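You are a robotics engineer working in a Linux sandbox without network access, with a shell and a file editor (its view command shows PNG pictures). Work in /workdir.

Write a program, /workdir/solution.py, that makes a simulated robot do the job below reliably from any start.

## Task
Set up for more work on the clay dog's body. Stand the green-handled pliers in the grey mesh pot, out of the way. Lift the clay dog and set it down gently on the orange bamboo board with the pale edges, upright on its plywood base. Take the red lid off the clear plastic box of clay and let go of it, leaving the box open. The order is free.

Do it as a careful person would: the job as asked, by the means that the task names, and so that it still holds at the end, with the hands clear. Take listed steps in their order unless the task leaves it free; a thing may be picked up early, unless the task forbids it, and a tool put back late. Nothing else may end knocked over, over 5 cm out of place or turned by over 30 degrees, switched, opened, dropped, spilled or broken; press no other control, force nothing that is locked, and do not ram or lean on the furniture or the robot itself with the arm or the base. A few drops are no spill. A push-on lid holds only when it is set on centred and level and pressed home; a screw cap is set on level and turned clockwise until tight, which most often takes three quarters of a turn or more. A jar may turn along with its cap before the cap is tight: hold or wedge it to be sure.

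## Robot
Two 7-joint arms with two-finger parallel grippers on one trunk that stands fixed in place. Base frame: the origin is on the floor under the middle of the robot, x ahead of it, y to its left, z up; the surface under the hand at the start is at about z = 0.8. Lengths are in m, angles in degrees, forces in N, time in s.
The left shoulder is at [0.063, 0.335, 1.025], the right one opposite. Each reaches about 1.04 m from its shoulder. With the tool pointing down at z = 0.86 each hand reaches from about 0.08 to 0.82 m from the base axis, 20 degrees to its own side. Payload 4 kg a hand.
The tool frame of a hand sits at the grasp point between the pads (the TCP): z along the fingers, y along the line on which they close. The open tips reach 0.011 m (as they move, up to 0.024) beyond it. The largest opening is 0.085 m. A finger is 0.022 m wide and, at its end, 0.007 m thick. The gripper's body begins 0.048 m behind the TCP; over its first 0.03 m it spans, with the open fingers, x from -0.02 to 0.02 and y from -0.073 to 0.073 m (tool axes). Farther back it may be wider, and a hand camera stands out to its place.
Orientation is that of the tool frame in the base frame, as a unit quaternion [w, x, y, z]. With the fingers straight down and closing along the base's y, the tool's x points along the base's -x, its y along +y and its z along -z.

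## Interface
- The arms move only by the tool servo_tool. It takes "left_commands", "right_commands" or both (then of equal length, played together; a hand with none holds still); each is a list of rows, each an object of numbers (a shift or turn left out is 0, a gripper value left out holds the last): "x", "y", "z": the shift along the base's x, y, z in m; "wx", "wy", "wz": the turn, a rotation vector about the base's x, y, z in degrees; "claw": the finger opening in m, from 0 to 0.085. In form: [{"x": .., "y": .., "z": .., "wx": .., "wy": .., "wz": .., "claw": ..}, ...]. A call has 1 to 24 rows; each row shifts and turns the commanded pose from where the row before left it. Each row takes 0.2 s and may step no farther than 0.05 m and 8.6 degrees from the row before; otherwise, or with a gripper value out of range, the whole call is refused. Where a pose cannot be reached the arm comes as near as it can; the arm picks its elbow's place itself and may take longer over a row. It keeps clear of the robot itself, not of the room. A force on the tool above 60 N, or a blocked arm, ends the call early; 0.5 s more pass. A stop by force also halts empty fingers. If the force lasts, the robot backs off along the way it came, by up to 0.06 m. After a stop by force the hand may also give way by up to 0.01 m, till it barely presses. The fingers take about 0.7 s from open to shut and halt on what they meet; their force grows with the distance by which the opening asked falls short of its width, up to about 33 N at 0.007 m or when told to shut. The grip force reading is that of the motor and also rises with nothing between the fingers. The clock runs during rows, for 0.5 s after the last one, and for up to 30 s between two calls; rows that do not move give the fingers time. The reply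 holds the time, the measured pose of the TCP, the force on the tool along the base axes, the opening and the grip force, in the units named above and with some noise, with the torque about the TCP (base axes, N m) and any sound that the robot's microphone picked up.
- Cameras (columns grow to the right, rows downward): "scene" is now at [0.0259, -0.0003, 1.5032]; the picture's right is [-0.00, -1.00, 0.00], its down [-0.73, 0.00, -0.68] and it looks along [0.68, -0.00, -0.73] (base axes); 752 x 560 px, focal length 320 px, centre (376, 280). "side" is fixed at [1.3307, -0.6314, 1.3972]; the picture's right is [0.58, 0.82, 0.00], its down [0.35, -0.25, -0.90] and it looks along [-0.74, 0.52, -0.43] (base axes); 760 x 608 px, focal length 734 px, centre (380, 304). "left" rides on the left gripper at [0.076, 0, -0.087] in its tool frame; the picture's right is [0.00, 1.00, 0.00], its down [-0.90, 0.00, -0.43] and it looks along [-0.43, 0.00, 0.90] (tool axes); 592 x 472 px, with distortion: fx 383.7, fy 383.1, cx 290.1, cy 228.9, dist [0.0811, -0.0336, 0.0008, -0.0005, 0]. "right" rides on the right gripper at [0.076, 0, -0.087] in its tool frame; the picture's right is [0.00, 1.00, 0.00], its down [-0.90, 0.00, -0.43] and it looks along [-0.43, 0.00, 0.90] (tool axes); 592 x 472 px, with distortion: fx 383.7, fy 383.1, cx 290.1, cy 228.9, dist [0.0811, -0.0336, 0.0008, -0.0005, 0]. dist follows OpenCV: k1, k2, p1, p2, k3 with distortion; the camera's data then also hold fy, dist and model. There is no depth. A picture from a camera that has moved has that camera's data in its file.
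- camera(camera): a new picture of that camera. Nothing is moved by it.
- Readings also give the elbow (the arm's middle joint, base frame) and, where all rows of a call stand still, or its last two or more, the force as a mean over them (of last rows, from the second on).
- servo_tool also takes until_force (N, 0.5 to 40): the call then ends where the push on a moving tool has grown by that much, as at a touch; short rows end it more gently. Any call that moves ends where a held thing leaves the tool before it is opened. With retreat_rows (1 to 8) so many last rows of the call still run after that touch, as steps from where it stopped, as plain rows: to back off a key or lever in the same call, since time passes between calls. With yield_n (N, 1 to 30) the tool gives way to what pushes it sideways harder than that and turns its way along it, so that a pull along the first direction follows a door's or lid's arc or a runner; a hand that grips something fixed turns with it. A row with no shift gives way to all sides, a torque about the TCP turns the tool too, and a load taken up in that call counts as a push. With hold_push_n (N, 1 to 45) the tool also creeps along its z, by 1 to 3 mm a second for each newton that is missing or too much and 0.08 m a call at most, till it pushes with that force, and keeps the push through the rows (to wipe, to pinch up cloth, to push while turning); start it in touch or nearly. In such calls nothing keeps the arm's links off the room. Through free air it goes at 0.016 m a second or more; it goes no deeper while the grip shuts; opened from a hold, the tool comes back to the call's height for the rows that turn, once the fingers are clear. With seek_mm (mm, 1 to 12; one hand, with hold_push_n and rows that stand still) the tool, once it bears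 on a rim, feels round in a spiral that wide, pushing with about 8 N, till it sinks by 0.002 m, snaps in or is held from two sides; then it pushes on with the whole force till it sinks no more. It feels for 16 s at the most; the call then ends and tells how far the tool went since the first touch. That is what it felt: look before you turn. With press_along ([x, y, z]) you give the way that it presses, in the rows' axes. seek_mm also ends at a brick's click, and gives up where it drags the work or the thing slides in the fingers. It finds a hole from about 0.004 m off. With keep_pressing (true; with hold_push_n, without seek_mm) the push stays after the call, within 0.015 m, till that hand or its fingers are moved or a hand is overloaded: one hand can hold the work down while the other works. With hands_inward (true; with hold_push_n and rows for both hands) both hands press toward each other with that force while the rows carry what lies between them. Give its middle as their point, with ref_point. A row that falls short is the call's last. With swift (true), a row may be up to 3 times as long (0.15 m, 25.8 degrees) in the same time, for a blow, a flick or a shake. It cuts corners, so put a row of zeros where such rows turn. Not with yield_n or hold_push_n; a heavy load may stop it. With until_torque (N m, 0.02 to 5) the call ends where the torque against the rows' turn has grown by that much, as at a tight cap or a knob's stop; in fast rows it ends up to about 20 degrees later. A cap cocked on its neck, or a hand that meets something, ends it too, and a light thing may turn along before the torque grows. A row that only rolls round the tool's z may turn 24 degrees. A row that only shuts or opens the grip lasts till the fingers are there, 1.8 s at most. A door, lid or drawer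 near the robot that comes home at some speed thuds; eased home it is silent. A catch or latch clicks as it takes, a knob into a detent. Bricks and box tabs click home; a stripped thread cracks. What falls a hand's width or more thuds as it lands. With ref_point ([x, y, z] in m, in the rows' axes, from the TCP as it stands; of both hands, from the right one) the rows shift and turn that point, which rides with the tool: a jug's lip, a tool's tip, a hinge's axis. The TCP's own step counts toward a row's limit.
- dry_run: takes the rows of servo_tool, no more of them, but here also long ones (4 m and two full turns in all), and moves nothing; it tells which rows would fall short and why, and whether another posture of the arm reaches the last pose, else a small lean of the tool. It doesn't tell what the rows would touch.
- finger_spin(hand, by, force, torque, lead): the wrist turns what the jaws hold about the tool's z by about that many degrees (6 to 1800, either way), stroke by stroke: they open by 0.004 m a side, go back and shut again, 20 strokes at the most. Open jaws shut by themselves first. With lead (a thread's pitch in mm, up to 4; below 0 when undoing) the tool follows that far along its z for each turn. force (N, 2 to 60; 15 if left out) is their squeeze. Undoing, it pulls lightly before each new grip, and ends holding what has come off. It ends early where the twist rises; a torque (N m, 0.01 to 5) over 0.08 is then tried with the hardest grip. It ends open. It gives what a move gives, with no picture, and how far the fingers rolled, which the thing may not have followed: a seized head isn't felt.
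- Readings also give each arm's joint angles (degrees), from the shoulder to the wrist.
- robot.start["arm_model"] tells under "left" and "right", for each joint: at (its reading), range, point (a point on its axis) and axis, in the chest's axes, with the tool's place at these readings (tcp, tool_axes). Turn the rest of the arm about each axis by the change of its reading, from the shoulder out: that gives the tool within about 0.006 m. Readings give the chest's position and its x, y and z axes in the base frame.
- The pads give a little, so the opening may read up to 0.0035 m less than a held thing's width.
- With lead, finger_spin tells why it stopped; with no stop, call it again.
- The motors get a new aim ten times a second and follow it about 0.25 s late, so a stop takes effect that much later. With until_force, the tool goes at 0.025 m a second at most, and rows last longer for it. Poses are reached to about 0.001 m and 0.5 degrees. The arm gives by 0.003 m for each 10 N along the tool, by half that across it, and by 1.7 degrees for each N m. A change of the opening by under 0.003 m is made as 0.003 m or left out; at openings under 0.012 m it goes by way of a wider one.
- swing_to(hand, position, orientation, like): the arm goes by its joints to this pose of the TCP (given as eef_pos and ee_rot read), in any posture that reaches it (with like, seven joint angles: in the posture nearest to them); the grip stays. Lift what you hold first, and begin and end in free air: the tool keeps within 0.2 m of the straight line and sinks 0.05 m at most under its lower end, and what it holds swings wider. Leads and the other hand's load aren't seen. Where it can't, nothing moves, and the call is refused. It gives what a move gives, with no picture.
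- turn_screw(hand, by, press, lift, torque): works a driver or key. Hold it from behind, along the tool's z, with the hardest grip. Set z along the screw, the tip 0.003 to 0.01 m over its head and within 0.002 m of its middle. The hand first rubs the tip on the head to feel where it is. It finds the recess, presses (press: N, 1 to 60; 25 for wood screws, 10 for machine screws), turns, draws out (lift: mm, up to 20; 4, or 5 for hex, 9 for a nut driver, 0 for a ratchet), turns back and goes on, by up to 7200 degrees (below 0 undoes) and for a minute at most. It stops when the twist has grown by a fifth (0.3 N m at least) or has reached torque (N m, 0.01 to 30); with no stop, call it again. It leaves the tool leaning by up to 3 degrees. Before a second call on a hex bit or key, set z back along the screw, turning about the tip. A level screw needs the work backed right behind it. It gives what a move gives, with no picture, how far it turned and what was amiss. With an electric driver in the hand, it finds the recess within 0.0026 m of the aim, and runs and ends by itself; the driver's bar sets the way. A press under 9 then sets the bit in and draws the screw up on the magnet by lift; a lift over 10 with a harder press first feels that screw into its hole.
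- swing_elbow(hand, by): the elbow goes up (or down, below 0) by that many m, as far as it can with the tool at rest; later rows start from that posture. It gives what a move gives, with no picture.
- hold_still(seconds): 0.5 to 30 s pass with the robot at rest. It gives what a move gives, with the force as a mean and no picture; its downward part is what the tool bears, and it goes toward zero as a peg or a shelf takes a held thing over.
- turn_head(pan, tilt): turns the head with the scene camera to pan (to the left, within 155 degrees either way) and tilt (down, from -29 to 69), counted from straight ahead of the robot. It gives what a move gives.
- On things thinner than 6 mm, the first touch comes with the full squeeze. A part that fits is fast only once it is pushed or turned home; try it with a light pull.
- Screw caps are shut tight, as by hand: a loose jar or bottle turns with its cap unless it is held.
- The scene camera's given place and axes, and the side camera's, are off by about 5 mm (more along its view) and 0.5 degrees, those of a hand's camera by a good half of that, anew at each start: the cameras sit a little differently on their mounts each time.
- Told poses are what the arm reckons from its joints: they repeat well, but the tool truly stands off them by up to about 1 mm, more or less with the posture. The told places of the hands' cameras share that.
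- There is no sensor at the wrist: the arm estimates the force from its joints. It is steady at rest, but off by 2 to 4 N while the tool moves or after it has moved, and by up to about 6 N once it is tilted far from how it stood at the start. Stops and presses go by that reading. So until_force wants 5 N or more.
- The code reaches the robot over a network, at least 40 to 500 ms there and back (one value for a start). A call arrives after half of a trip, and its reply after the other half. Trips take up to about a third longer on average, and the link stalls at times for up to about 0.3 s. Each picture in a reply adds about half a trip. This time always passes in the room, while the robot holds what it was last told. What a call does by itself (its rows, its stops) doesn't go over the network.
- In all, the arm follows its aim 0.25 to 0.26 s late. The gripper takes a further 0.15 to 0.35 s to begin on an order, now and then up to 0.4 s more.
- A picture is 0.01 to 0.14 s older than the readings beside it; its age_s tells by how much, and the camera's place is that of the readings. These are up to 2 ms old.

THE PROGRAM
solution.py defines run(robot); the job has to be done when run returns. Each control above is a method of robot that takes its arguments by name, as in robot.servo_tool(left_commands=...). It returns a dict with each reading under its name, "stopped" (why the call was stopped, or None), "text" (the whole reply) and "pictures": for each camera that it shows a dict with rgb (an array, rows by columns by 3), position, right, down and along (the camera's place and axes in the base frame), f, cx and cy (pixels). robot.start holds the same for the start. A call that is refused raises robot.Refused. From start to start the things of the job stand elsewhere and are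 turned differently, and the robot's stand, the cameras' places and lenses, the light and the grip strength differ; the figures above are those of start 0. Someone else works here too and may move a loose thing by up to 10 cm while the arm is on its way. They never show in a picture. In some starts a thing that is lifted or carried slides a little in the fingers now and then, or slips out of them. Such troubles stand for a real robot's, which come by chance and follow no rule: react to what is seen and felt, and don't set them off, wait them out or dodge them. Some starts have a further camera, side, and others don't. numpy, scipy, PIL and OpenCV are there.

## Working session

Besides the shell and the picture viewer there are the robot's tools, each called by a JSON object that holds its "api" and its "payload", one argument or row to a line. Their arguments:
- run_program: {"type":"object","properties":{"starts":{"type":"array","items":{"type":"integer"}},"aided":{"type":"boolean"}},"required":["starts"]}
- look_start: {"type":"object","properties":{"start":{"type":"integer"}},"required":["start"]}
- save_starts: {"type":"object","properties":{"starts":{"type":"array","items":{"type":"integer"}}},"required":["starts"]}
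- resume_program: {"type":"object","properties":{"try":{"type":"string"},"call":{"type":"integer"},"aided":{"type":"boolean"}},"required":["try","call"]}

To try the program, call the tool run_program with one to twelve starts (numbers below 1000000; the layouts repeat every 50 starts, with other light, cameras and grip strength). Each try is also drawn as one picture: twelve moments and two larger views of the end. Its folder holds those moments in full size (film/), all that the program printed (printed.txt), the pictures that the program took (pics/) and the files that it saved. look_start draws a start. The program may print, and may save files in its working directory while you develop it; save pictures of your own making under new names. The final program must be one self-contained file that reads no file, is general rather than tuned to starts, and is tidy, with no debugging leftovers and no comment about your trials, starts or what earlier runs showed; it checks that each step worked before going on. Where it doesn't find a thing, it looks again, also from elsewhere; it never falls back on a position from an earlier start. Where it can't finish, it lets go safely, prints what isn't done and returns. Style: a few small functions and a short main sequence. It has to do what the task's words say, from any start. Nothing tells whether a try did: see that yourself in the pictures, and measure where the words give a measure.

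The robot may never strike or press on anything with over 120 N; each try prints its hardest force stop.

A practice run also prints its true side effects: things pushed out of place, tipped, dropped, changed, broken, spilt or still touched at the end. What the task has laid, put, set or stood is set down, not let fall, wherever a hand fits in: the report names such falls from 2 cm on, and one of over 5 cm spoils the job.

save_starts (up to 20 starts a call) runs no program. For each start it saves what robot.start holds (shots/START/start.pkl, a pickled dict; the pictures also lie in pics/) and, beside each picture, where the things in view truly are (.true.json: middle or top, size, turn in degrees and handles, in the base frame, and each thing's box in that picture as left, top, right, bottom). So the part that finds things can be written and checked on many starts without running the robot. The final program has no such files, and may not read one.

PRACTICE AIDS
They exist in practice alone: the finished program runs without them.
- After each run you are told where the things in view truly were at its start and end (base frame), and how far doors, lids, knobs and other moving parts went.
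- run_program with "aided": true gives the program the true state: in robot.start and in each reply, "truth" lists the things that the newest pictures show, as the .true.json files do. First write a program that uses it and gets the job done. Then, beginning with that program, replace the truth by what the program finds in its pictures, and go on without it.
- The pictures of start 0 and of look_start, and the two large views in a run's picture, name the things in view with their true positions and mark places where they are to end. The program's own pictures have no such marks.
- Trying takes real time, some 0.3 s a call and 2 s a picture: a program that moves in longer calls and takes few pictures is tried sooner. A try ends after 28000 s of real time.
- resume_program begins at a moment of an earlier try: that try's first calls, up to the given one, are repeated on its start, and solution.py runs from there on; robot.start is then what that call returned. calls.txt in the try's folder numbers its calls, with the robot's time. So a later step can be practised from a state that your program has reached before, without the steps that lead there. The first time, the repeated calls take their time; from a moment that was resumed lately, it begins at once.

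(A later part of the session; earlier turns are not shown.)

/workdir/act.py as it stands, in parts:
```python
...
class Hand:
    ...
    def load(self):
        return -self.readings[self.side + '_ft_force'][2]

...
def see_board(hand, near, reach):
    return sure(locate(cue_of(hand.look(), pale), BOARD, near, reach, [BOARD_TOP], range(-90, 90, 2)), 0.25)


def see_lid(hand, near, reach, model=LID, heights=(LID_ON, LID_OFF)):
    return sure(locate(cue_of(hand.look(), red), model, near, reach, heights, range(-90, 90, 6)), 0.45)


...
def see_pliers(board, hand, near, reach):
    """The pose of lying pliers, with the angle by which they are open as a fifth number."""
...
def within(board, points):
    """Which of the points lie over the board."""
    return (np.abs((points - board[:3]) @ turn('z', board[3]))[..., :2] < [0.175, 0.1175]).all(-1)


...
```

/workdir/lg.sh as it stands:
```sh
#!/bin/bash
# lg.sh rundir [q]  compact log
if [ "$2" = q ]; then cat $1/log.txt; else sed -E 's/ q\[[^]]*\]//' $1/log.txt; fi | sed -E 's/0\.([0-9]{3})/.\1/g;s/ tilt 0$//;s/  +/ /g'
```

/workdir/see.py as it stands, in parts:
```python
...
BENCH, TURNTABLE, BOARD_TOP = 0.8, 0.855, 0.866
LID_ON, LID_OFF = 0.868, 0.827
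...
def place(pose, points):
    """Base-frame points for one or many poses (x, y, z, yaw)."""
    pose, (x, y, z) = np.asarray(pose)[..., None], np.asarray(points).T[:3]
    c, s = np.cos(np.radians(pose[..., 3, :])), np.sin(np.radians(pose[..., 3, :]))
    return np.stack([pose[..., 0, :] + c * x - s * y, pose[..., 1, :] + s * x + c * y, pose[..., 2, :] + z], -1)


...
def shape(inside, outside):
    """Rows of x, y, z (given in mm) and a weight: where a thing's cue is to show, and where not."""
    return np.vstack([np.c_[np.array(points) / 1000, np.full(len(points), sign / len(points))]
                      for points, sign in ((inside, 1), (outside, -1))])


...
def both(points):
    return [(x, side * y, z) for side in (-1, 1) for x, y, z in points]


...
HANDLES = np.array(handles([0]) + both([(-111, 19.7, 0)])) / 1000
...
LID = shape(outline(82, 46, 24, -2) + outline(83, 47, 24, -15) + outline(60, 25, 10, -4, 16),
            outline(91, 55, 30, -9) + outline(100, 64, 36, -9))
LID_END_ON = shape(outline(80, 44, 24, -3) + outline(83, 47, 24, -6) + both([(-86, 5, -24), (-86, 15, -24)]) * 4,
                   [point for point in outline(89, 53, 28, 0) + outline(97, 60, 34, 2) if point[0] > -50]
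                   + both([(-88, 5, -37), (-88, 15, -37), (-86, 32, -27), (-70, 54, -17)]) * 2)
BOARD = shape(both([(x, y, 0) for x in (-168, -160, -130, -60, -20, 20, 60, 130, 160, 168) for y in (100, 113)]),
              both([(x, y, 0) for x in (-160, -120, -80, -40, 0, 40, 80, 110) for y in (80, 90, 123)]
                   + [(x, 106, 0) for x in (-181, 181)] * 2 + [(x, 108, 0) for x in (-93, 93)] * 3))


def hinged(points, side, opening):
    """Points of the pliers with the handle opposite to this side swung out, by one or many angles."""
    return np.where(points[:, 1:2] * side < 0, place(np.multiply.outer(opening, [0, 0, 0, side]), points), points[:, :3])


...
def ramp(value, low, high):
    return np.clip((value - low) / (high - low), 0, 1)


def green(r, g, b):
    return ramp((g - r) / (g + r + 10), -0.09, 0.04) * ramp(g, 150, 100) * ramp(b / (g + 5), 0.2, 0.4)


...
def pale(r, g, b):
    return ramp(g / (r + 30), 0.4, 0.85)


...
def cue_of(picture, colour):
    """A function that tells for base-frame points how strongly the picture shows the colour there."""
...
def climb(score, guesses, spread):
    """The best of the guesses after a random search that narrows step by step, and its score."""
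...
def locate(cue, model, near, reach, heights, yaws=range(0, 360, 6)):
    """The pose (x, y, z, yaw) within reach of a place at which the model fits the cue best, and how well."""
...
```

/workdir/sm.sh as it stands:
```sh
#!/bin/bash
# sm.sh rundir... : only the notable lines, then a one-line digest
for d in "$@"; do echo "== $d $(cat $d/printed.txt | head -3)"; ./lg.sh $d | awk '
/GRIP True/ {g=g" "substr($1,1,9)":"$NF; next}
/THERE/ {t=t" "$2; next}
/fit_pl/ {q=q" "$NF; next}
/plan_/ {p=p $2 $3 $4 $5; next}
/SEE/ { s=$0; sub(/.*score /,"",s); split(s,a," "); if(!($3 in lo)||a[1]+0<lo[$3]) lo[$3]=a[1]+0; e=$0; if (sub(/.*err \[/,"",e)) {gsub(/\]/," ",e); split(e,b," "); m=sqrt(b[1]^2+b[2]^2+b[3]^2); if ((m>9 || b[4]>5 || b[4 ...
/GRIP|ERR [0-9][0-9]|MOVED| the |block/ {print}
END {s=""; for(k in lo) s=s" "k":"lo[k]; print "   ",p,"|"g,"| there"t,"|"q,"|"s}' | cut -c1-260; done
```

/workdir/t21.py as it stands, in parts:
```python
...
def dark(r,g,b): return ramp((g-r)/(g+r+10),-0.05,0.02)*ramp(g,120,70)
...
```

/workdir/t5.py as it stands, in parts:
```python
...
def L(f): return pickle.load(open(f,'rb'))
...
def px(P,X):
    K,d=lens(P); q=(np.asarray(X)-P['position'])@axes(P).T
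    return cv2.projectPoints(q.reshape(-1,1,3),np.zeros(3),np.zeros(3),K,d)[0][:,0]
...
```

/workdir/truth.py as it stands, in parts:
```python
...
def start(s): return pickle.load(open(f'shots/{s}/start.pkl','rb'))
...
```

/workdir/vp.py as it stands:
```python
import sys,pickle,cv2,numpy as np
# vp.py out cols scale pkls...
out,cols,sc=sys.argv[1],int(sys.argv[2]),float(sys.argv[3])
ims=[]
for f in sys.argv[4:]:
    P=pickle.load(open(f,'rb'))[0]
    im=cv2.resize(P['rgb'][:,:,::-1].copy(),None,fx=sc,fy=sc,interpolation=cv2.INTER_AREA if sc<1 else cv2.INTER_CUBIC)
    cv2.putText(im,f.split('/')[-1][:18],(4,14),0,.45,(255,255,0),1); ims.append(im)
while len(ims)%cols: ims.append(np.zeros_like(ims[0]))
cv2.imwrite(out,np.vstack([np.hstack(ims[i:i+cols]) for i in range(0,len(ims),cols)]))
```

View /workdir/v.png

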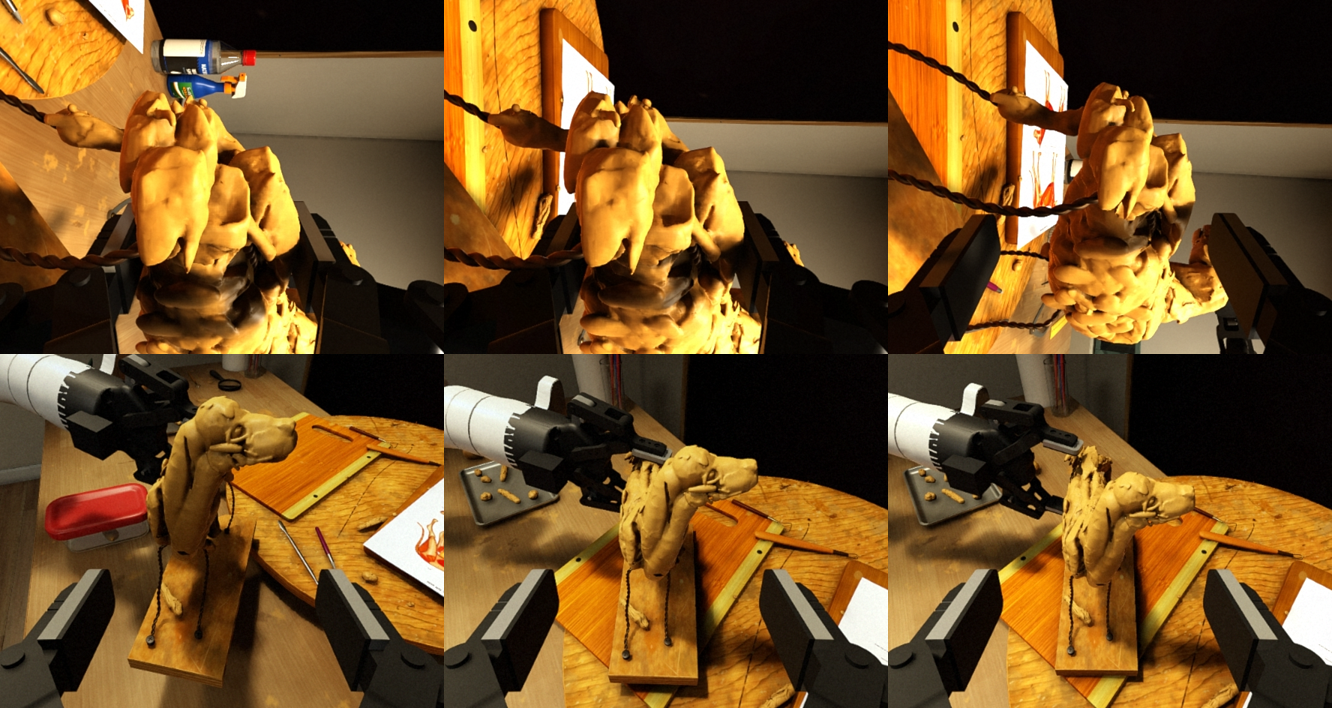

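View /workdir/v2.png

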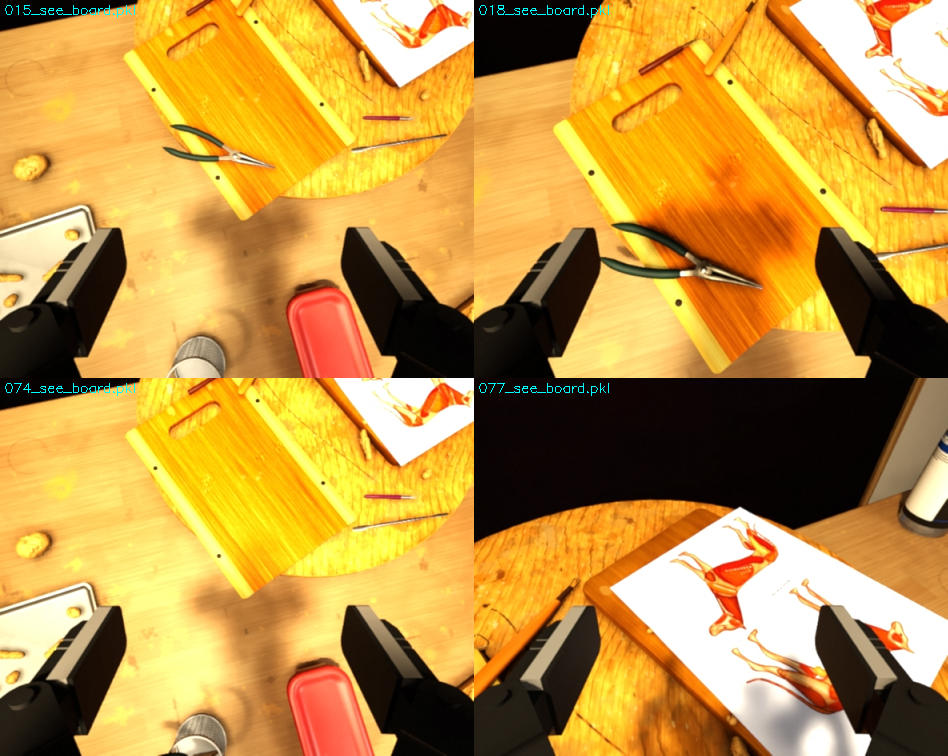

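```bash
cd /workdir
nproc; ls runs/*/*see_board.pkl | wc -l; for n in see_pot see_pliers see_lid see_dog; do ls runs/*/*$n.pkl | wc -l; done
cat > b1.py <<'EOF'
from t5 import *
import glob
fs=[f for f in sorted(glob.glob('runs/02[1-9]*/*see_board.pkl')+glob.glob('runs/03*/*see_board.pkl'))]
rows=[]
for f in fs:
    P,T,r,s=L(f); t=T.get('bamboo board')
    if not t: continue
    pose=np.r_[t['centre'][:2],.866,t['yaw']+90]
    rgb=cv2.GaussianBlur(P['rgb'].astype(np.float32),(0,0),.8)
    def col(pts):
        uv=px(P,place(pose,np.array(pts)/1000)); ok=(uv[:,0]>0)&(uv[:,0]<590)&(uv[:,1]>0)&(uv[:,1]<280)
        if ok.sum()<3: return np.full(3,np.nan)
        return np.median(rgb[uv[ok,1].astype(int),uv[ok,0].astype(int)],0)
    xs=(-160,-130,-60,-20,20,60,130)
    rows.append((f,col([(x,y,0) for x in xs for y in(-107,107)]),col([(x,y,0) for x in xs for y in(-85,85)]),col([(x,135,0) for x in xs]),col([(x,-135,0) for x in xs])))
rows=[r for r in rows if not np.isnan(r[1][0])]
rows.sort(key=lambda r:r[2][1])
print(len(rows))
for r in rows[::len(rows)//22]+rows[-3:]: print(r[0][5:24],*[np.nan_to_num(c).astype(int) for c in r[1:]])
EOF
python3 b1.py
```

```text
2
376
136
491
478
846
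333
027_start100/078_se [173 146  51] [142  57   1] [0 0 0] [163  94  14]
027_start100/075_se [196 164  59] [184  78   1] [133  87  43] [179 103  22]
026_start13/076_see [215 189  75] [206 101   1] [0 0 0] [184 116  23]
027_start76/077_see [208 193  82] [202 108   2] [0 0 0] [194 134  27]
027_start75/188_see [230 191  70] [229 115   2] [0 0 0] [208 123  24]
027_start105/077_se [243 214  88] [238 126   2] [0 0 0] [231 157  33]
027_start75/100_see [253 229 102] [249 138   3] [216 159  87] [241 168  45]
027_start74/017_see [232 229 120] [231 149   9] [0 0 0] [229 183  59]
030_start107/016_se [245 240 122] [243 160  15] [169 121  57] [244 192  55]
030_start112/165_se [210 172  55] [192  89   3] [0 0 0] [172 106  17]
021_start7/051_see_ [225 208  79] [201  98   2] [0 0 0] [192 133  32]
023_start69/065_see [207 197  78] [191 103   2] [149 119  63] [177 123  34]
030_start115/018_se [252 225  91] [216 106   4] [0 0 0] [247 173  39]
024_start54/161_see [229 179  69] [228 110   4] [0 0 0] [213 140  25]
022_start6/153_see_ [240 190  69] [227 112   3] [0 0 0] [214 139  24]
022_start6/016_see_ [234 208  78] [230 117   3] [168 115  50] [224 147  27]
030_start114/017_se [244 235 122] [228 122   4] [0 0 0] [245 198  67]
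023_start54/019_see [254 228  94] [245 125   2] [0 0 0] [242 164  34]
030_start78/018_see [254 235 100] [245 128   3] [0 0 0] [241 165  38]
022_start18/068_see [238 208  73] [239 133   3] [0 0 0] [211 136  23]
021_start2/014_see_ [254 220  89] [253 140   3] [0 0 0] [245 158  30]
023_start60/064_see [245 235 107] [242 152   6] [211 162  81] [241 180  46]
021_start2/050_see_ [254 253 119] [254 172   7] [249 186  93] [254 198  54]
021_start2/050_see_ [254 253 119] [254 172   7] [249 186  93] [254 198  54]
030_start114/014_se [254 249 128] [252 177  24] [237 182  98] [250 201  62]
030_start114/075_se [254 254 141] [253 191  29] [250 197 107] [251 220  71]
```

```bash
cd /workdir; cat > b2.py <<'EOF'
from t5 import *
import glob,multiprocessing as mp
cv2.setNumThreads(1)
fs=sorted(glob.glob('runs/027*/*see_board.pkl')+glob.glob('runs/030*/*see_board.pkl'))
fs=[f for i,f in enumerate(fs) if i%5==0]+glob.glob('runs/030_start109/*see_board.pkl')[:14]+['runs/030_start114/075_see_board.pkl','runs/030_start109/074_see_board.pkl','runs/030_start109/077_see_board.pkl']
fs=sorted(set(fs))
def nw(r,g,b): return ramp(b/(g+5),.85,.68)
CUES={'old':pale,
 'A':lambda r,g,b:pale(r,g,b)*nw(r,g,b),
 'D':lambda r,g,b:(pale(r,g,b)+ramp(b/(r+8),.03,.35))/2*nw(r,g,b),
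 'E':lambda r,g,b:ramp((g+b)/(r+30),.45,1.25)*nw(r,g,b),
 'F':lambda r,g,b:(lambda x:ramp(x,*np.percentile(x[(r>60)&(b<.68*g)],[8,97])))((g+b)/(r+30))*nw(r,g,b),
}
if len(sys.argv)>1: exec(open(sys.argv[1]).read())
def gain(rgb,k): return np.clip(255*((rgb/255.)**2.2*k)**(1/2.2),0,255).astype(np.uint8)
def job(a):
    f,k=a; P,T,r,s=L(f); t=T['bamboo board']; pose=np.r_[t['centre'][:2],.866,t['yaw']+90]
    P=dict(P,rgb=gain(P['rgb'],k)); out={}
    uv=px(P,place(pose,BOARD)); vis=((uv>0)&(uv<[592,472])).all(1).mean()
    for n,c in CUES.items():
        cue=cue_of(P,c)
        p,s=climb(lambda q:cue(place(q,BOARD))@BOARD[:,3],[pose],[.002,.002,0,1])
        def masked(pts,cue=cue): return np.where(within(pose,pts),0.35,cue(pts))
        q,fs_=locate(masked,BOARD,pose+[.1,-.15,0,0],.3,[BOARD_TOP],range(-90,90,6))
        out[n]=(s,fs_,np.linalg.norm((p-pose)[:2])*1000)
    return f,k,vis,out
if __name__=='__main__':
    with mp.Pool(2) as p: res=p.map(job,[(f,k) for f in fs for k in (.5,1,1.7)])
    pickle.dump(res,open('b2.pkl','wb'))
    for k in (.5,1,1.7):
        for n in CUES:
            a=np.array([o[n] for f,kk,v,o in res if kk==k and v>.9]); fa=np.array([o[n][1] for f,kk,v,o in res if kk==k])
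            print(k,n,len(a),'true min %.2f p10 %.2f med %.2f | false max %.2f med %.2f | margin min %.2f | err med %.1f max %.1f'%(a[:,0].min(),np.percentile(a[:,0],10),np.median(a[:,0]),fa.max(),np.median(fa),(a[:,0]-a[:,1]).min(),np.median(a[:,2]),a[:,2].max()))
EOF
time python3 b2.py
```

```text
0.5 old 32 true min 0.32 p10 0.44 med 0.51 | false max 0.33 med 0.28 | margin min 0.02 | err med 1.8 max 5.2
0.5 A 32 true min 0.32 p10 0.44 med 0.51 | false max 0.31 med 0.17 | margin min 0.09 | err med 1.7 max 5.2
0.5 D 32 true min 0.36 p10 0.41 med 0.47 | false max 0.29 med 0.20 | margin min 0.16 | err med 2.0 max 4.9
0.5 E 32 true min 0.33 p10 0.38 med 0.45 | false max 0.29 med 0.20 | margin min 0.16 | err med 1.9 max 4.5
0.5 F 32 true min 0.43 p10 0.46 med 0.51 | false max 0.32 med 0.23 | margin min 0.19 | err med 1.9 max 4.6
1 old 32 true min 0.27 p10 0.44 med 0.51 | false max 0.33 med 0.28 | margin min -0.04 | err med 1.8 max 5.2
1 A 32 true min 0.27 p10 0.44 med 0.51 | false max 0.32 med 0.19 | margin min 0.01 | err med 1.9 max 5.2
1 D 32 true min 0.38 p10 0.41 med 0.47 | false max 0.30 med 0.22 | margin min 0.15 | err med 2.0 max 4.9
1 E 32 true min 0.35 p10 0.40 med 0.47 | false max 0.30 med 0.21 | margin min 0.18 | err med 2.0 max 4.9
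1 F 32 true min 0.42 p10 0.45 med 0.50 | false max 0.31 med 0.23 | margin min 0.19 | err med 2.0 max 4.6
1.7 old 32 true min 0.08 p10 0.38 med 0.50 | false max 0.35 med 0.30 | margin min -0.25 | err med 1.8 max 5.2
1.7 A 32 true min 0.08 p10 0.38 med 0.50 | false max 0.40 med 0.28 | margin min -0.24 | err med 1.9 max 5.2
1.7 D 32 true min 0.30 p10 0.40 med 0.49 | false max 0.36 med 0.26 | margin min -0.02 | err med 1.8 max 5.4
1.7 E 32 true min 0.30 p10 0.40 med 0.50 | false max 0.36 med 0.25 | margin min 0.00 | err med 2.0 max 4.6
1.7 F 32 true min 0.39 p10 0.41 med 0.48 | false max 0.33 med 0.22 | margin min 0.16 | err med 2.1 max 4.5
real	1m28.551s
user	2m27.874s
sys	0m18.836s
```

```bash
cd /workdir; cat > b3.py <<'EOF'
def F(r,g,b):
    light,white=(g+b)/(r+30),ramp(b/(g+5),.68,.85)
    return ramp(light,*np.percentile(light[(r>60)&(white==0)],[8,97]))*(1-white)
def G(r,g,b):
    light,white=(g+b)/(r+30),ramp(b/(g+5),.68,.85)
    return ramp(light,*np.percentile(light[(r>60)&(white==0)],[8,97]))*(1-white)+white*.5
def H(r,g,b):
    light,white=(g+b)/(r+30),np.maximum(ramp(b/(g+5),.68,.85),ramp(r,70,40))
    return ramp(light,*np.percentile(light[white==0],[8,97]))*(1-white)+white*.5
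CUES={'F':F,'G':G,'H':H}
BOARD = shape(both([(x, y, 0) for x in (-168, -160, -130, -60, -20, 20, 60, 130, 160, 168) for y in (100, 113)]),
              both([(x, y, 0) for x in (-160, -120, -80, -40, 0, 40, 80, 110) for y in (30, 60, 80, 90, 123)]
                   + [(x, 106, 0) for x in (-181, 181)] * 3 + [(x, 108, 0) for x in (-93, 93)] * 3))
EOF
time python3 b2.py b3.py
```

```text
0.5 F 32 true min 0.41 p10 0.50 med 0.56 | false max 0.32 med 0.21 | margin min 0.19 | err med 2.0 max 4.5
0.5 G 32 true min 0.41 p10 0.50 med 0.55 | false max 0.32 med 0.23 | margin min 0.20 | err med 2.0 max 4.5
0.5 H 32 true min 0.40 p10 0.47 med 0.53 | false max 0.29 med 0.21 | margin min 0.21 | err med 2.4 max 4.1
1 F 32 true min 0.41 p10 0.50 med 0.55 | false max 0.31 med 0.21 | margin min 0.18 | err med 2.0 max 4.6
1 G 32 true min 0.41 p10 0.49 med 0.55 | false max 0.31 med 0.23 | margin min 0.20 | err med 2.0 max 4.6
1 H 32 true min 0.40 p10 0.48 med 0.53 | false max 0.28 med 0.21 | margin min 0.21 | err med 2.2 max 4.2
1.7 F 32 true min 0.39 p10 0.46 med 0.51 | false max 0.36 med 0.21 | margin min 0.18 | err med 1.9 max 4.6
1.7 G 32 true min 0.39 p10 0.46 med 0.50 | false max 0.35 med 0.22 | margin min 0.19 | err med 1.9 max 4.6
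1.7 H 32 true min 0.39 p10 0.45 med 0.50 | false max 0.31 med 0.21 | margin min 0.20 | err med 2.2 max 4.5
real	1m14.894s
user	1m52.225s
sys	0m18.119s
```

```bash
cd /workdir; python3 - <<'EOF'
s=open('see.py').read()
s=s.replace('''    return ramp(g / (r + 30), 0.4, 0.85)
''','''    """Paleness among the picture's own wood tones; white and black count as neither pale nor dark."""
    light, vague = (g + b) / (r + 30), np.maximum(ramp(b / (g + 5), 0.68, 0.85), ramp(r, 70, 40))
    return ramp(light, *np.percentile(np.r_[light[vague == 0], 0.5, 1], [8, 97])) * (1 - vague) + vague / 2
''')
s=s.replace("for y in (80, 90, 123)]","for y in (30, 60, 80, 90, 123)]").replace("for x in (-181, 181)] * 2","for x in (-181, 181)] * 3")
open('see.py','w').write(s)
s=open('act.py').read()
s=s.replace("range(-90, 90, 2)), 0.25)","range(-90, 90, 2)), 0.34)")
open('act.py','w').write(s)
EOF
cat > b4.py <<'EOF'
from t5 import *
import glob,multiprocessing as mp
cv2.setNumThreads(1)
def gain(rgb,k): return np.clip(255*((rgb/255.)**2.2*k)**(1/2.2),0,255).astype(np.uint8)
NAMES={'pliers':'long-nosed pliers','pot':'tool pot','lid':'lid','board':'bamboo board'}
def truth(T,what):
    t=T.get(NAMES[what])
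    if t is None: return None
    c=np.array(t['centre']); y=t.get('yaw') or 0
    if what=='pliers': return np.r_[place([*c,y],[[.024,.0105,0]])[0],y]
    if what=='pot': return np.r_[c[:2],c[2]-.049,0]
    if what=='lid': return np.r_[c[:2],c[2]+.009,y]
    if what=='board': return np.r_[c[:2],.866,y+90]
class H:
    def __init__(s,P): s.P=P
    def look(s): return s.P
def sure(found,least): return found[0],found[1],least
def job(a):
    what,f,k=a; P,T,r,s=L(f); t=truth(T,what); h=H(dict(P,rgb=gain(P['rgb'],k)))
    far=np.linalg.norm(P['position']-t[:3])>.25
    near,reach=(t+[.05,-.05,0,0],.35) if far else (t+[.005,.005,0,0],.03 if what=='pliers' else .1)
    if what=='pliers': p,s,l=see_pliers(truth(T,'board'),h,near,reach)
    elif what=='lid' and not far: p,s,l=see_lid(h,near,reach,LID_END_ON if P['position'][2]<.975 else LID,[LID_ON])
    else: p,s,l=globals()['see_'+what](h,near,reach)
    return what,f,k,far,s,l,np.linalg.norm((p[:3]-t[:3]))*1000
if __name__=='__main__':
    jobs=[]
    for what,n in [a.split(':') for a in sys.argv[1:]]:
        fs=sorted(glob.glob('runs/027*/*see_%s.pkl'%what)+glob.glob('runs/030*/*see_%s.pkl'%what))[::int(n)]
        jobs+=[(what,f,k) for f in fs for k in (.5,1,1.7)]
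    with mp.Pool(2) as p: res=p.map(job,jobs,chunksize=3)
    for key in sorted({(r[0],r[3],r[2]) for r in res}):
        R=[r for r in res if (r[0],r[3],r[2])==key]; a=np.array([r[4:] for r in R])
        print(key,len(R),'score min %.2f p10 %.2f med %.2f (need %.2f) err med %.1f p90 %.1f'%(a[:,0].min(),np.percentile(a[:,0],10),np.median(a[:,0]),a[0,1],np.median(a[:,2]),np.percentile(a[:,2],90)),
          'BAD',[(r[1][9:21],round(r[4],2),int(r[6])) for r in R if r[4]<r[5] or r[6]>14][:6])
EOF
time python3 b4.py board:2 pot:1 lid:3
```

```text
multiprocessing.pool.RemoteTraceback: 
"""
Traceback (most recent call last):
  File "/workdir/b4.py", line 24, in job
    else: p,s,l=globals()['see_'+what](h,near,reach)
          ^^^^^
ValueError: too many values to unpack (expected 3)
"""

The above exception was the direct cause of the following exception:

Traceback (most recent call last):
  File "/workdir/b4.py", line 31, in <module>
    with mp.Pool(2) as p: res=p.map(job,jobs,chunksize=3)
                              ~~~~~^^^^^^^^^^^^^^^^^^^^^^
ValueError: too many values to unpack (expected 3)

real	0m20.620s
user	0m34.721s
sys	0m3.425s
```

```bash
cd /workdir; time timeout 550 python3 b4.py pliers:3
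```

```text
multiprocessing.pool.RemoteTraceback: 
"""
Traceback (most recent call last):
  File "/workdir/b4.py", line 22, in job
    if what=='pliers': p,s,l=see_pliers(truth(T,'board'),h,near,reach)
                       ^^^^^
ValueError: too many values to unpack (expected 3)
"""

The above exception was the direct cause of the following exception:

Traceback (most recent call last):
  File "/workdir/b4.py", line 31, in <module>
    with mp.Pool(2) as p: res=p.map(job,jobs,chunksize=3)
                              ~~~~~^^^^^^^^^^^^^^^^^^^^^^
ValueError: too many values to unpack (expected 3)

real	0m39.139s
user	1m0.247s
sys	0m10.018s
```

```bash
cd /workdir; sed -i 's/^def sure(found,least): .*/import t5; t5.sure=lambda found,least:(found[0],found[1],least)/' b4.py; time python3 b4.py board:2 pot:1 lid:3 pliers:3
```

```text
('board', np.True_, 0.5) 80 score min 0.20 p10 0.31 med 0.52 (need 0.34) err med 2.0 p90 106.4 BAD [('start105/142', np.float64(0.37), 90), ('start75/017_', np.float64(0.44), 46), ('start109/077', np.float64(0.2), 282), ('start109/173', np.float64(0.27), 94), ('start109/209', np.float64(0.28), 302), ('start109/291', np.float64(0.28), 363)]
('board', np.True_, 1) 80 score min 0.22 p10 0.31 med 0.53 (need 0.34) err med 2.2 p90 103.5 BAD [('start105/142', np.float64(0.37), 90), ('start109/077', np.float64(0.22), 300), ('start109/173', np.float64(0.27), 89), ('start109/209', np.float64(0.27), 302), ('start109/291', np.float64(0.27), 362), ('start109/338', np.float64(0.3), 215)]
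('board', np.True_, 1.7) 80 score min 0.24 p10 0.33 med 0.49 (need 0.34) err med 2.3 p90 184.6 BAD [('start105/142', np.float64(0.35), 91), ('start109/077', np.float64(0.24), 278), ('start109/173', np.float64(0.27), 175), ('start109/209', np.float64(0.27), 302), ('start109/291', np.float64(0.27), 291), ('start109/338', np.float64(0.28), 286)]
('lid', np.False_, 0.5) 14 score min 0.74 p10 0.76 med 0.85 (need 0.45) err med 3.9 p90 8.9 BAD []
('lid', np.False_, 1) 14 score min 0.74 p10 0.75 med 0.83 (need 0.45) err med 4.6 p90 9.0 BAD []
('lid', np.False_, 1.7) 14 score min 0.75 p10 0.76 med 0.82 (need 0.45) err med 3.9 p90 8.5 BAD []
('lid', np.True_, 0.5) 42 score min 0.78 p10 0.93 med 1.00 (need 0.45) err med 2.3 p90 4.0 BAD [('start74/164_', np.float64(0.79), 41)]
('lid', np.True_, 1) 42 score min 0.77 p10 0.91 med 1.00 (need 0.45) err med 2.2 p90 3.9 BAD [('start74/164_', np.float64(0.79), 41)]
('lid', np.True_, 1.7) 42 score min 0.70 p10 0.88 med 0.96 (need 0.45) err med 2.1 p90 4.0 BAD []
('pliers', np.False_, 0.5) 33 score min 0.41 p10 0.59 med 0.74 (need 0.45) err med 2.8 p90 10.9 BAD [('start104/075', np.float64(0.41), 12), ('start108/071', np.float64(0.61), 19), ('start111/067', np.float64(0.75), 19)]
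('pliers', np.False_, 1) 33 score min 0.41 p10 0.62 med 0.77 (need 0.45) err med 2.4 p90 7.8 BAD [('start104/075', np.float64(0.41), 12), ('start108/071', np.float64(0.64), 18), ('start111/067', np.float64(0.79), 20)]
('pliers', np.False_, 1.7) 33 score min 0.43 p10 0.68 med 0.81 (need 0.45) err med 2.1 p90 6.2 BAD [('start104/075', np.float64(0.43), 11), ('start108/071', np.float64(0.69), 18), ('start111/067', np.float64(0.84), 20)]
('pliers', np.True_, 0.5) 26 score min 0.59 p10 0.69 med 0.86 (need 0.45) err med 2.2 p90 3.3 BAD [('start108/060', np.float64(0.98), 19), ('start111/057', np.float64(0.84), 18)]
('pliers', np.True_, 1) 26 score min 0.59 p10 0.72 med 0.87 (need 0.45) err med 2.2 p90 3.2 BAD [('start108/060', np.float64(0.98), 19), ('start111/057', np.float64(0.84), 17)]
('pliers', np.True_, 1.7) 26 score min 0.59 p10 0.75 med 0.88 (need 0.45) err med 2.0 p90 3.3 BAD [('start108/060', np.float64(0.98), 19), ('start111/057', np.float64(0.76), 18)]
('pot', np.True_, 0.5) 48 score min 0.47 p10 0.52 med 0.61 (need 0.33) err med 1.4 p90 2.6 BAD []
('pot', np.True_, 1) 48 score min 0.47 p10 0.53 med 0.60 (need 0.33) err med 1.4 p90 2.4 BAD []
('pot', np.True_, 1.7) 48 score min 0.36 p10 0.48 med 0.61 (need 0.33) err med 1.5 p90 2.7 BAD []
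real	2m49.133s
user	4m16.819s
sys	0m48.974s
```

```bash
cd /workdir; python3 vp.py v.png 3 0.7 runs/027_start105/142_see_board.pkl runs/027_start75/017_see_board.pkl runs/030_start108/060_see_pliers.pkl runs/030_start111/057_see_pliers.pkl runs/030_start104/075_see_pliers.pkl runs/030_start108/071_see_pliers.pkl; ./sm.sh runs/030_start{78,104,108,110,114} | cut -c1-200
```

```text
== runs/030_start78 
fetch_pliers #38 t74 L [.737 .172 1.000] F[1 3 1] w.0000 stopped in row 3 (left hand): the held thing left the tool; the commanded pose is now the 
 SEE #46 pot [.378 .143 .800] 0 score 0.00 err [-97.5 -98.7 0.0] 0.0
    (-1,0,-6)(-1,0,0) | take_plie:w.0125 take_plie:w.0119 take_by_c:w.0535 take_by_f:w.0696 box_held:w.0769 pinch_lid:w.0119 | there 1.00 1.00 1.00 1.00 | q0.84 q0.82 q0.83 q0.82 q0.95 | board:0.41 li
== runs/030_start104 
 MOVED #27 long-nosed pliers [.793, .108, .871] -121.0 -> [.876, .036, .871] -73.0
 SEE #49 pliers [.898 .006 .871] 287 score 0.60 err [4.5 -10.2 0.5] 0.2
 SEE #71 pliers [.897 .006 .871] 287 score 0.59 err [4.2 -10.2 0.5] 0.2
 SEE #97 pliers [.898 .006 .871] 288 score 0.62 err [5.3 -10.2 0.5] 1.4
 SEE #119 pliers [.898 .006 .871] 288 score 0.61 err [4.7 -10.3 0.5] 1.0
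 SEE #141 pliers [.897 .006 .871] 287 score 0.59 err [3.6 -9.9 0.5] -0.2
 SEE #268 dog [.858 .041 .866] 226 score 0.89 err [-4.4 10.5 1.0] -0.6
    (-1,0,-14)(-1,-32,-10)(-1,-32,-10)(-1,-32,-10)(-1,-32,-10)(-1,-32,-10) | take_plie:w.0112 take_by_c:w.0536 take_by_f:w.0667 box_held:w.0769 pinch_lid:w.0121 | there 0.83 0.98 1.00 | q0.84 q0.90 q0
== runs/030_start108 
fetch_pliers #38 t60 L [.730 .266 1.002] F[1 -0 2] w.0000 stopped in row 3 (left hand): the held thing left the tool; the commanded pose is now the 
 SEE #46 pot [.269 .261 .800] 0 score 0.00 err [-99.5 -98.5 0.0] 0.0
 SEE #57 pliers [.631 .235 .805] 229 score 0.88 err [-14.4 13.1 -0.5] 0.6 tilt 180
 SEE #60 pliers [.631 .235 .805] 229 score 0.98 err [-14.5 13.3 -0.5] 0.6 tilt 180
 SEE #64 pliers [.631 .234 .805] 229 score 0.81 err [-14.8 11.4 -0.5] 1.1 tilt 180
 SEE #67 pliers [.630 .232 .805] 229 score 0.74 err [-15.8 10.3 -0.5] 0.7 tilt 180
 SEE #71 pliers [.630 .233 .805] 229 score 0.68 err [-15.3 10.5 -0.5] 1.0 tilt 180
 SEE #71 pliers [.632 .227 .805] 230 score 0.55 err [-13.9 4.7 -0.5] 1.8 tilt 180
 SEE #156 dog [.458 -.247 .800] 248 score 0.96 err [0.4 9.6 0.0] -2.1
    (-1,0,-2)(-1,0,0) | take_plie:w.0124 take_plie:w.0121 take_by_c:w.0536 take_by_c:w.0536 take_by_f:w.0704 box_held:w.0768 pinch_lid:w.0124 | there 0.78 0.89 1.00 1.00 | q0.78 q0.71 q0.69 q0.67 q0.8
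== runs/030_start110 
take_pliers GRIP False #35 t52 L [.851 .219 .903] F[-2 -2 -2] w.0000 
 SEE #117 dog [.483 -.425 .800] 353 score 0.95 err [-1.5 -1.3 0.0] -6.1
park #141 t216 R [.558 -.230 1.069] F[-0 -1 -0] w.0852 ERR 51 0
    (-1,0,-24)(-1,0,-24) | take_plie:w.0127 take_by_c:w.0536 take_by_f:w.0701 box_held:w.0772 pinch_lid:w.0120 | there 1.00 0.93 1.00 | q0.47 q0.80 q0.85 q0.79 q0.80 q0.87 | board:0.42 lid:0.75 pot:0.
== runs/030_start114 
 SEE #85 dog [.368 -.396 .800] 121 score 0.69 err [-3.1 10.4 0.0] 8.2
carry_dog #101 t165 R [.384 -.387 .988] F[-3 -1 1] M[0.06 -0.65 -0.04] w.0464 stopped in row 6 (right hand): the held thing left the tool; the commanded pose is now the 
 SEE #272 lid [.407 .071 .868] 1 score 0.89 err [-14.4 2.3 0.0] 0.8
    (-1,0,-4) | take_plie:w.0123 take_by_c:w.0539 take_by_c:w.0539 take_by_c:w.0539 take_by_f:w.0700 box_held:w.0763 pinch_lid:w.0121 | there 0.89 0.87 0.89 1.00 1.00 | q0.74 q0.72 q0.68 q0.66 q0.84 |
```

View /workdir/v.png

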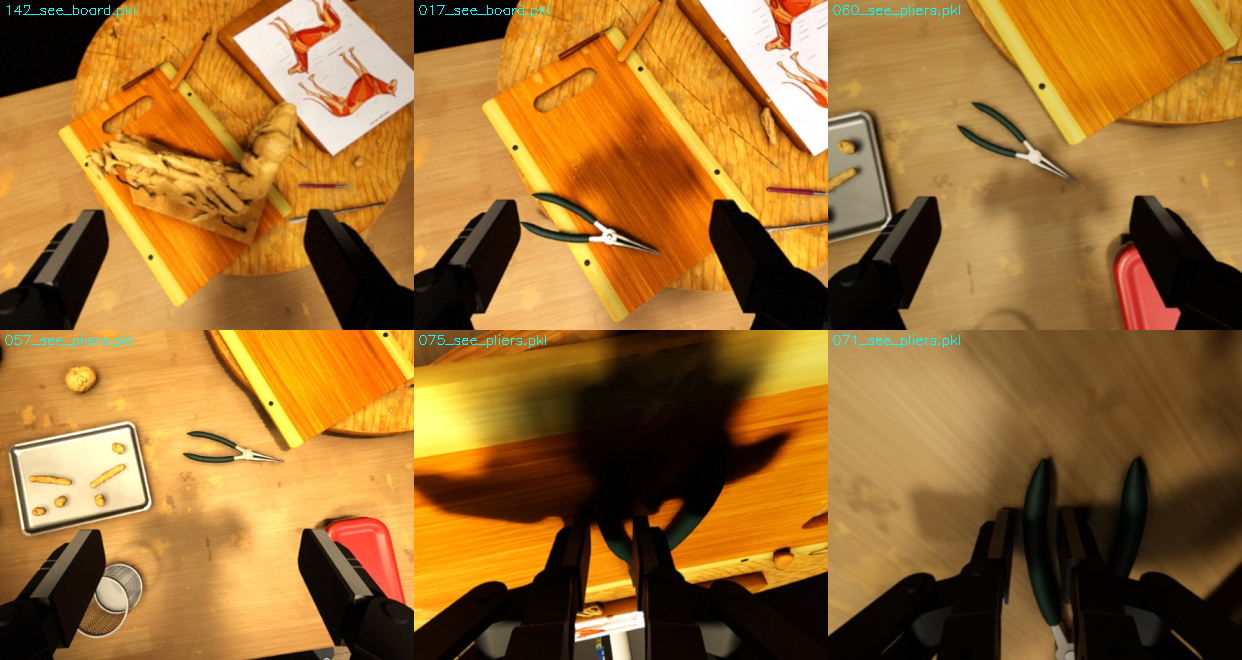

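```bash
cd /workdir; ./lg.sh runs/030_start104 | grep -E "SEE.*pliers|take_pliers|GRIP" | sed -n '1,40p' | cut -c1-110; ./lg.sh runs/030_start110 | grep -E "SEE.*pliers|take_pliers|GRIP|MOVED" | head -14 | cut -c1-110; ./lg.sh runs/030_start110 | grep -B8 -A3 "ERR 51" | cut -c1-120
```

```text
 SEE #20 pliers [.787 .082 .871] 240 score 0.75 err [-2.2 0.3 0.5] 0.7
 SEE #23 pliers [.788 .083 .871] 240 score 0.90 err [-1.3 1.5 0.5] 0.8
take_pliers #24 t37 L [.768 .175 1.032] F[-0 1 -1] w.0853 
take_pliers #25 t39 L [.796 .176 .942] F[-0 0 -0] w.0208 
 SEE #27 pliers [.824 .112 .871] 106 score 0.30 err [-69.1 96.4 0.5] 179.4
 SEE #27 pliers [.824 .113 .871] 102 score 0.30 err [-69.2 96.6 0.5] 175.3
 SEE #27 pliers [.824 .115 .871] 99 score 0.30 err [-69.2 99.3 0.5] 171.7
 SEE #27 pliers [.823 .111 .871] 95 score 0.31 err [-69.7 95.4 0.5] 168.4
 SEE #27 pliers [.823 .112 .871] 91 score 0.31 err [-69.9 95.6 0.5] 164.2
 SEE #27 pliers [.824 .112 .871] 86 score 0.30 err [-69.1 96.4 0.5] 159.4
 SEE #27 pliers [.824 .113 .871] 82 score 0.31 err [-68.7 96.9 0.5] 154.9
 SEE #27 pliers [.824 .112 .871] 78 score 0.30 err [-69.1 96.4 0.5] 151.4
 SEE #27 pliers [.824 .113 .871] 74 score 0.30 err [-69.2 96.6 0.5] 147.3
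 SEE #39 pliers [.893 .016 .871] 288 score 0.72 err [0.3 -0.2 0.5] 0.6
 SEE #42 pliers [.891 .015 .871] 286 score 0.77 err [-2.4 -1.3 0.5] -1.3
take_pliers #43 t70 L [.812 .094 1.036] F[-1 0 -0] w.0849 
take_pliers #44 t72 L [.828 .118 .935] F[-2 -1 -1] w.0208 
 SEE #46 pliers [.893 .013 .871] 286 score 0.92 err [-0.5 -2.9 0.5] -0.6
take_pliers #47 t76 L [.837 .101 .909] F[-1 1 -1] w.0208 
 SEE #49 pliers [.898 .006 .871] 287 score 0.60 err [4.5 -10.2 0.5] 0.2
 SEE #49 pliers [.896 .017 .871] 288 score 0.55 err [3.1 0.9 0.5] 0.8
 SEE #49 pliers [.896 .021 .871] 289 score 0.45 err [3.2 4.9 0.5] 1.9
 SEE #49 pliers [.898 .022 .871] 292 score 0.36 err [5.2 6.0 0.5] 4.8
 SEE #49 pliers [.900 .021 .871] 294 score 0.34 err [7.3 4.4 0.5] 6.7
 SEE #49 pliers [.900 .005 .871] 269 score 0.33 err [7.2 -11.1 0.5] -18.1
 SEE #49 pliers [.900 .005 .871] 265 score 0.33 err [7.2 -11.1 0.5] -22.1
 SEE #49 pliers [.901 .006 .871] 262 score 0.33 err [8.3 -10.4 0.5] -24.8
 SEE #49 pliers [.901 .006 .871] 258 score 0.33 err [8.3 -10.4 0.5] -28.7
 SEE #61 pliers [.892 .017 .871] 287 score 0.70 err [-1.2 0.8 0.5] -0.4
 SEE #61 pliers [.894 .020 .871] 288 score 0.58 err [1.1 3.5 0.5] 0.5
 SEE #61 pliers [.908 .017 .805] 282 score 0.42 err [14.8 1.1 -65.5] -4.8
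 SEE #61 pliers [.864 .154 .871] 84 score 0.41 err [-28.8 137.4 0.5] 157.0
 SEE #61 pliers [.891 .016 .871] 286 score 0.39 err [-1.9 0.3 0.5] -0.7
 SEE #61 pliers [.891 .017 .871] 286 score 0.39 err [-1.7 0.6 0.5] -0.6
 SEE #61 pliers [.891 .017 .871] 286 score 0.39 err [-1.6 0.5 0.5] -0.6
 SEE #61 pliers [.892 .017 .871] 286 score 0.39 err [-1.5 0.5 0.5] -0.5
 SEE #61 pliers [.891 .017 .871] 286 score 0.39 err [-1.7 0.6 0.5] -0.6
 SEE #64 pliers [.891 .014 .871] 286 score 0.77 err [-2.1 -1.7 0.5] -0.9
take_pliers #65 t111 L [.813 .093 1.034] F[-2 1 -0] w.0853 
take_pliers #66 t113 L [.827 .116 .935] F[-0 0 -1] w.0208 
 SEE #20 pliers [.840 .130 .871] 240 score 0.74 err [0.6 -1.7 0.5] 0.7
 SEE #23 pliers [.839 .131 .871] 239 score 0.86 err [-0.5 -1.5 0.5] -0.3
take_pliers #24 t38 L [.828 .218 1.032] F[-1 -1 -0] w.0852 
take_pliers #25 t40 L [.838 .227 .937] F[-3 -2 -2] w.0211 
 SEE #27 pliers [.840 .130 .871] 240 score 0.88 err [0.8 -2.5 0.5] 1.1
take_pliers #28 t44 L [.848 .221 .910] F[-2 -1 -3] w.0211 
 SEE #30 pliers [.840 .129 .871] 240 score 0.80 err [0.8 -2.8 0.5] 1.2
take_pliers #31 t48 L [.851 .219 .902] F[-3 -2 -2] w.0211 TOUCH 
take_pliers #32 t48 L [.851 .219 .903] F[-2 -2 -2] w.0211 
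 SEE #34 pliers [.840 .128 .871] 241 score 0.75 err [0.5 -4.0 0.5] 1.9
take_pliers GRIP False #35 t52 L [.851 .219 .903] F[-2 -2 -2] w.0000 
 SEE #47 pliers [.840 .131 .871] 239 score 0.78 err [0.5 -1.5 0.5] 0.4
 SEE #50 pliers [.839 .131 .871] 239 score 0.84 err [-0.2 -0.8 0.5] -0.4
take_pliers #51 t74 L [.827 .218 1.032] F[-2 -1 -2] w.0852 
take_by_chest GRIP True #132 t198 R [.500 -.444 .961] F[0 2 0] M[0.05 0.03 0.06] w.0536 
carry_dog #133 t200 R [.499 -.446 .988] F[0 -0 -10] M[0.10 0.10 0.18] w.0536 
carry_dog #134 t202 R [.565 -.291 .989] F[-0 -1 -10] M[0.02 0.23 0.08] w.0536 
carry_dog #135 t207 R [.526 -.266 .989] F[-0 -0 -8] M[0.28 0.01 0.12] w.0528 
carry_dog #136 t208 R [.527 -.264 .988] F[1 0 -8] M[0.30 0.10 0.02] w.0528 
carry_dog #137 t210 R [.527 -.264 .967] F[1 -0 -8] M[0.38 0.05 0.07] w.0528 TOUCH 
carry_dog #138 t211 R [.527 -.264 .966] F[0 -1 -6] M[0.38 -0.04 0.06] w.0528 TOUCH 
let_go #140 t215 R [.559 -.230 1.065] F[0 -1 0] w.0852 
park #141 t216 R [.558 -.230 1.069] F[-0 -1 -0] w.0852 ERR 51 0
park #142 t221 R [.370 -.469 1.270] F[1 -0 -1] w.0852 
aim #143 t225 L [.476 -.199 1.265] F[-2 -1 -3] w.0852 
see_dog #146 t228 L [.448 -.220 1.264] F[-1 -3 -2] w.0852 
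```

```bash
cd /workdir; python3 - <<'EOF'
s=open('see.py').read()
a=s.index('BOARD = shape('); b=s.index('def hinged')
s=s[:a]+'''BOARD = shape(both([*product((-168, -160, -130, -60, -20, 20, 60, 130, 160, 168), (100, 113), [0]),
                    *product((-181, 181), (20, 45, 70), [0])]),
              both([*product((-168, -160, -120, -80, -40, 0, 40, 80, 110), (30, 60, 80, 90, 123), [0]),
                    *product((160, 168), (60, 80, 90), [0])] + [(x, 107, 0) for x in (-181, -93, 93, 181)] * 3))


'''+s[b:]
open('see.py','w').write(s)
EOF
sed -i "s/for r in R if r\[4\]<r\[5\] or r\[6\]>14\]\[:6\])/for r in R if (r[4]<r[5])!=(r[6]>14)][:8], 'false max %.2f'%max([0]+[r[4] for r in R if r[6]>14]), 'true min %.2f'%min(r[4] for r in R if r[6]<=14))/; s/round(r\[4\],2)/float(round(r[4],2))/" b4.py; time python3 b4.py board:1
```

```text
('board', np.True_, 0.5) 159 score min 0.18 p10 0.30 med 0.47 (need 0.34) err med 2.4 p90 6.2 BAD [('start109/209', 0.18, 4), ('start109/388', 0.31, 1)] false max 0.25 true min 0.18
('board', np.True_, 1) 159 score min 0.18 p10 0.30 med 0.48 (need 0.34) err med 2.4 p90 6.0 BAD [('start109/388', 0.31, 1), ('start109/391', 0.22, 1)] false max 0.24 true min 0.22
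('board', np.True_, 1.7) 159 score min 0.18 p10 0.27 med 0.46 (need 0.34) err med 2.5 p90 42.5 BAD [('start105/142', 0.32, 2), ('start74/160_', 0.32, 3), ('start77/239_', 0.31, 3), ('start104/276', 0.34, 2), ('start109/388', 0.26, 1), ('start114/247', 0.33, 3), ('start115/165', 0.33, 2)] false max 0.27 true min 0.26
real	1m0.910s
user	1m44.701s
sys	0m10.957s
```

```bash
cd /workdir; sed -i 's/range(-90, 90, 2)), 0.34)/range(-90, 90, 2)), 0.3)/' act.py; ./lg.sh runs/030_start110 q | grep -B4 -A1 "ERR 51" | cut -c1-150; grep -h "ERR [0-9][0-9]" runs/027*/log.txt runs/030*/log.txt | grep -v carry_dog | cut -c1-140 | head -20; python3 - <<'EOF'
import pickle
s=pickle.load(open('/workdir/shots/0/start.pkl','rb'))
print([j['range'] for j in s['arm_model']['right']['joints']] if isinstance(s['arm_model']['right'],dict) and 'joints' in s['arm_model']['right'] else s['arm_model']['right'].keys())
EOF
```

```text
carry_dog #136 t208 R [.527 -.264 .988] F[1 0 -8] M[0.30 0.10 0.02] w.0528 q[29 42 27 64 -1 97 -140] 
carry_dog #137 t210 R [.527 -.264 .967] F[1 -0 -8] M[0.38 0.05 0.07] w.0528 q[29 43 26 66 -2 94 -140] TOUCH 
carry_dog #138 t211 R [.527 -.264 .966] F[0 -1 -6] M[0.38 -0.04 0.06] w.0528 q[29 43 26 66 -2 94 -140] TOUCH 
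let_go #140 t215 R [.559 -.230 1.065] F[0 -1 0] w.0852 q[27 48 27 38 -3 117 -140] 
park #141 t216 R [.558 -.230 1.069] F[-0 -1 -0] w.0852 q[25 47 23 37 -0 118 -141] ERR 51 0
park #142 t221 R [.370 -.469 1.270] F[1 -0 -1] w.0852 q[26 -17 34 81 12 88 -4] 
park #141 t216 R [0.558 -0.230 1.069] F[-0 -1 -0] w0.0852 q[25 47 23 37 -0 118 -141]  ERR 51 0
dict_keys(['at', 'range', 'point', 'axis', 'slides', 'tcp', 'tool_axes'])
```

```bash
cd /workdir; cat > b5.py <<'EOF'
from t5 import *
ims=[]
for f in sys.argv[1:]:
    P,T,r,s=L(f); t=T['long-nosed pliers']; pose=np.r_[place([*t['centre'],t['yaw']],[[.024,.0105,0]])[0],t['yaw']]
    im=(255*(P['rgb'][:,:,::-1]/255.)**.4).astype(np.uint8).copy()
    c=cv2.cvtColor((green(*cv2.GaussianBlur(P['rgb'].astype(np.float32),(0,0),.8).transpose(2,0,1))*255).astype(np.uint8),8)
    for u,v in px(P,place(pose,HANDLES)): cv2.circle(c,(int(u),int(v)),2,(0,0,255),-1)
    ims.append(np.vstack([im[60:400,100:500],c[60:400,100:500]]))
cv2.imwrite('v.png',np.hstack(ims))
EOF
python3 b5.py runs/030_start104/{046,049,075}_see_pliers.pkl; ./lg.sh runs/030_start104 | grep -E "SEE.*pliers|GRIP" | awk '{k=$2; if(k!=p) print; p=k}' | sed -n '8,32p' | cut -c1-90
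```

```text
 SEE #61 pliers [.892 .017 .871] 287 score 0.70 err [-1.2 0.8 0.5] -0.4
 SEE #64 pliers [.891 .014 .871] 286 score 0.77 err [-2.1 -1.7 0.5] -0.9
 SEE #68 pliers [.893 .013 .871] 287 score 0.93 err [0.3 -3.4 0.5] -0.3
 SEE #71 pliers [.897 .006 .871] 287 score 0.59 err [4.2 -10.2 0.5] 0.2
 SEE #75 pliers [.902 .009 .871] 291 score 0.43 err [8.5 -7.4 1.5] 4.2
 SEE #87 pliers [.893 .016 .871] 287 score 0.70 err [-0.5 -0.4 0.5] 0.2
 SEE #90 pliers [.890 .014 .871] 286 score 0.76 err [-2.8 -1.7 0.5] -1.2
 SEE #94 pliers [.893 .013 .871] 287 score 0.92 err [-0.0 -3.3 0.5] -0.3
 SEE #97 pliers [.898 .006 .871] 288 score 0.62 err [5.3 -10.2 0.5] 1.4
 SEE #109 pliers [.892 .017 .871] 287 score 0.69 err [-0.9 0.7 0.5] -0.1
 SEE #112 pliers [.891 .014 .871] 286 score 0.77 err [-2.1 -2.0 0.5] -1.0
 SEE #116 pliers [.893 .014 .871] 287 score 0.92 err [0.1 -2.5 0.5] 0.0
 SEE #119 pliers [.898 .006 .871] 288 score 0.61 err [4.7 -10.3 0.5] 1.0
 SEE #131 pliers [.892 .014 .871] 287 score 0.69 err [-1.3 -1.8 0.5] -0.3
 SEE #134 pliers [.890 .015 .871] 286 score 0.77 err [-2.6 -1.5 0.5] -1.3
 SEE #138 pliers [.893 .012 .871] 287 score 0.92 err [-0.1 -3.6 0.5] -0.5
 SEE #141 pliers [.897 .006 .871] 287 score 0.59 err [3.6 -9.9 0.5] -0.2
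 SEE #145 pliers [.901 .006 .871] 291 score 0.47 err [7.5 -10.4 1.5] 3.8
take_pliers GRIP True #146 t268 L [.846 .088 .894] F[-1 0 0] w.0112 
```

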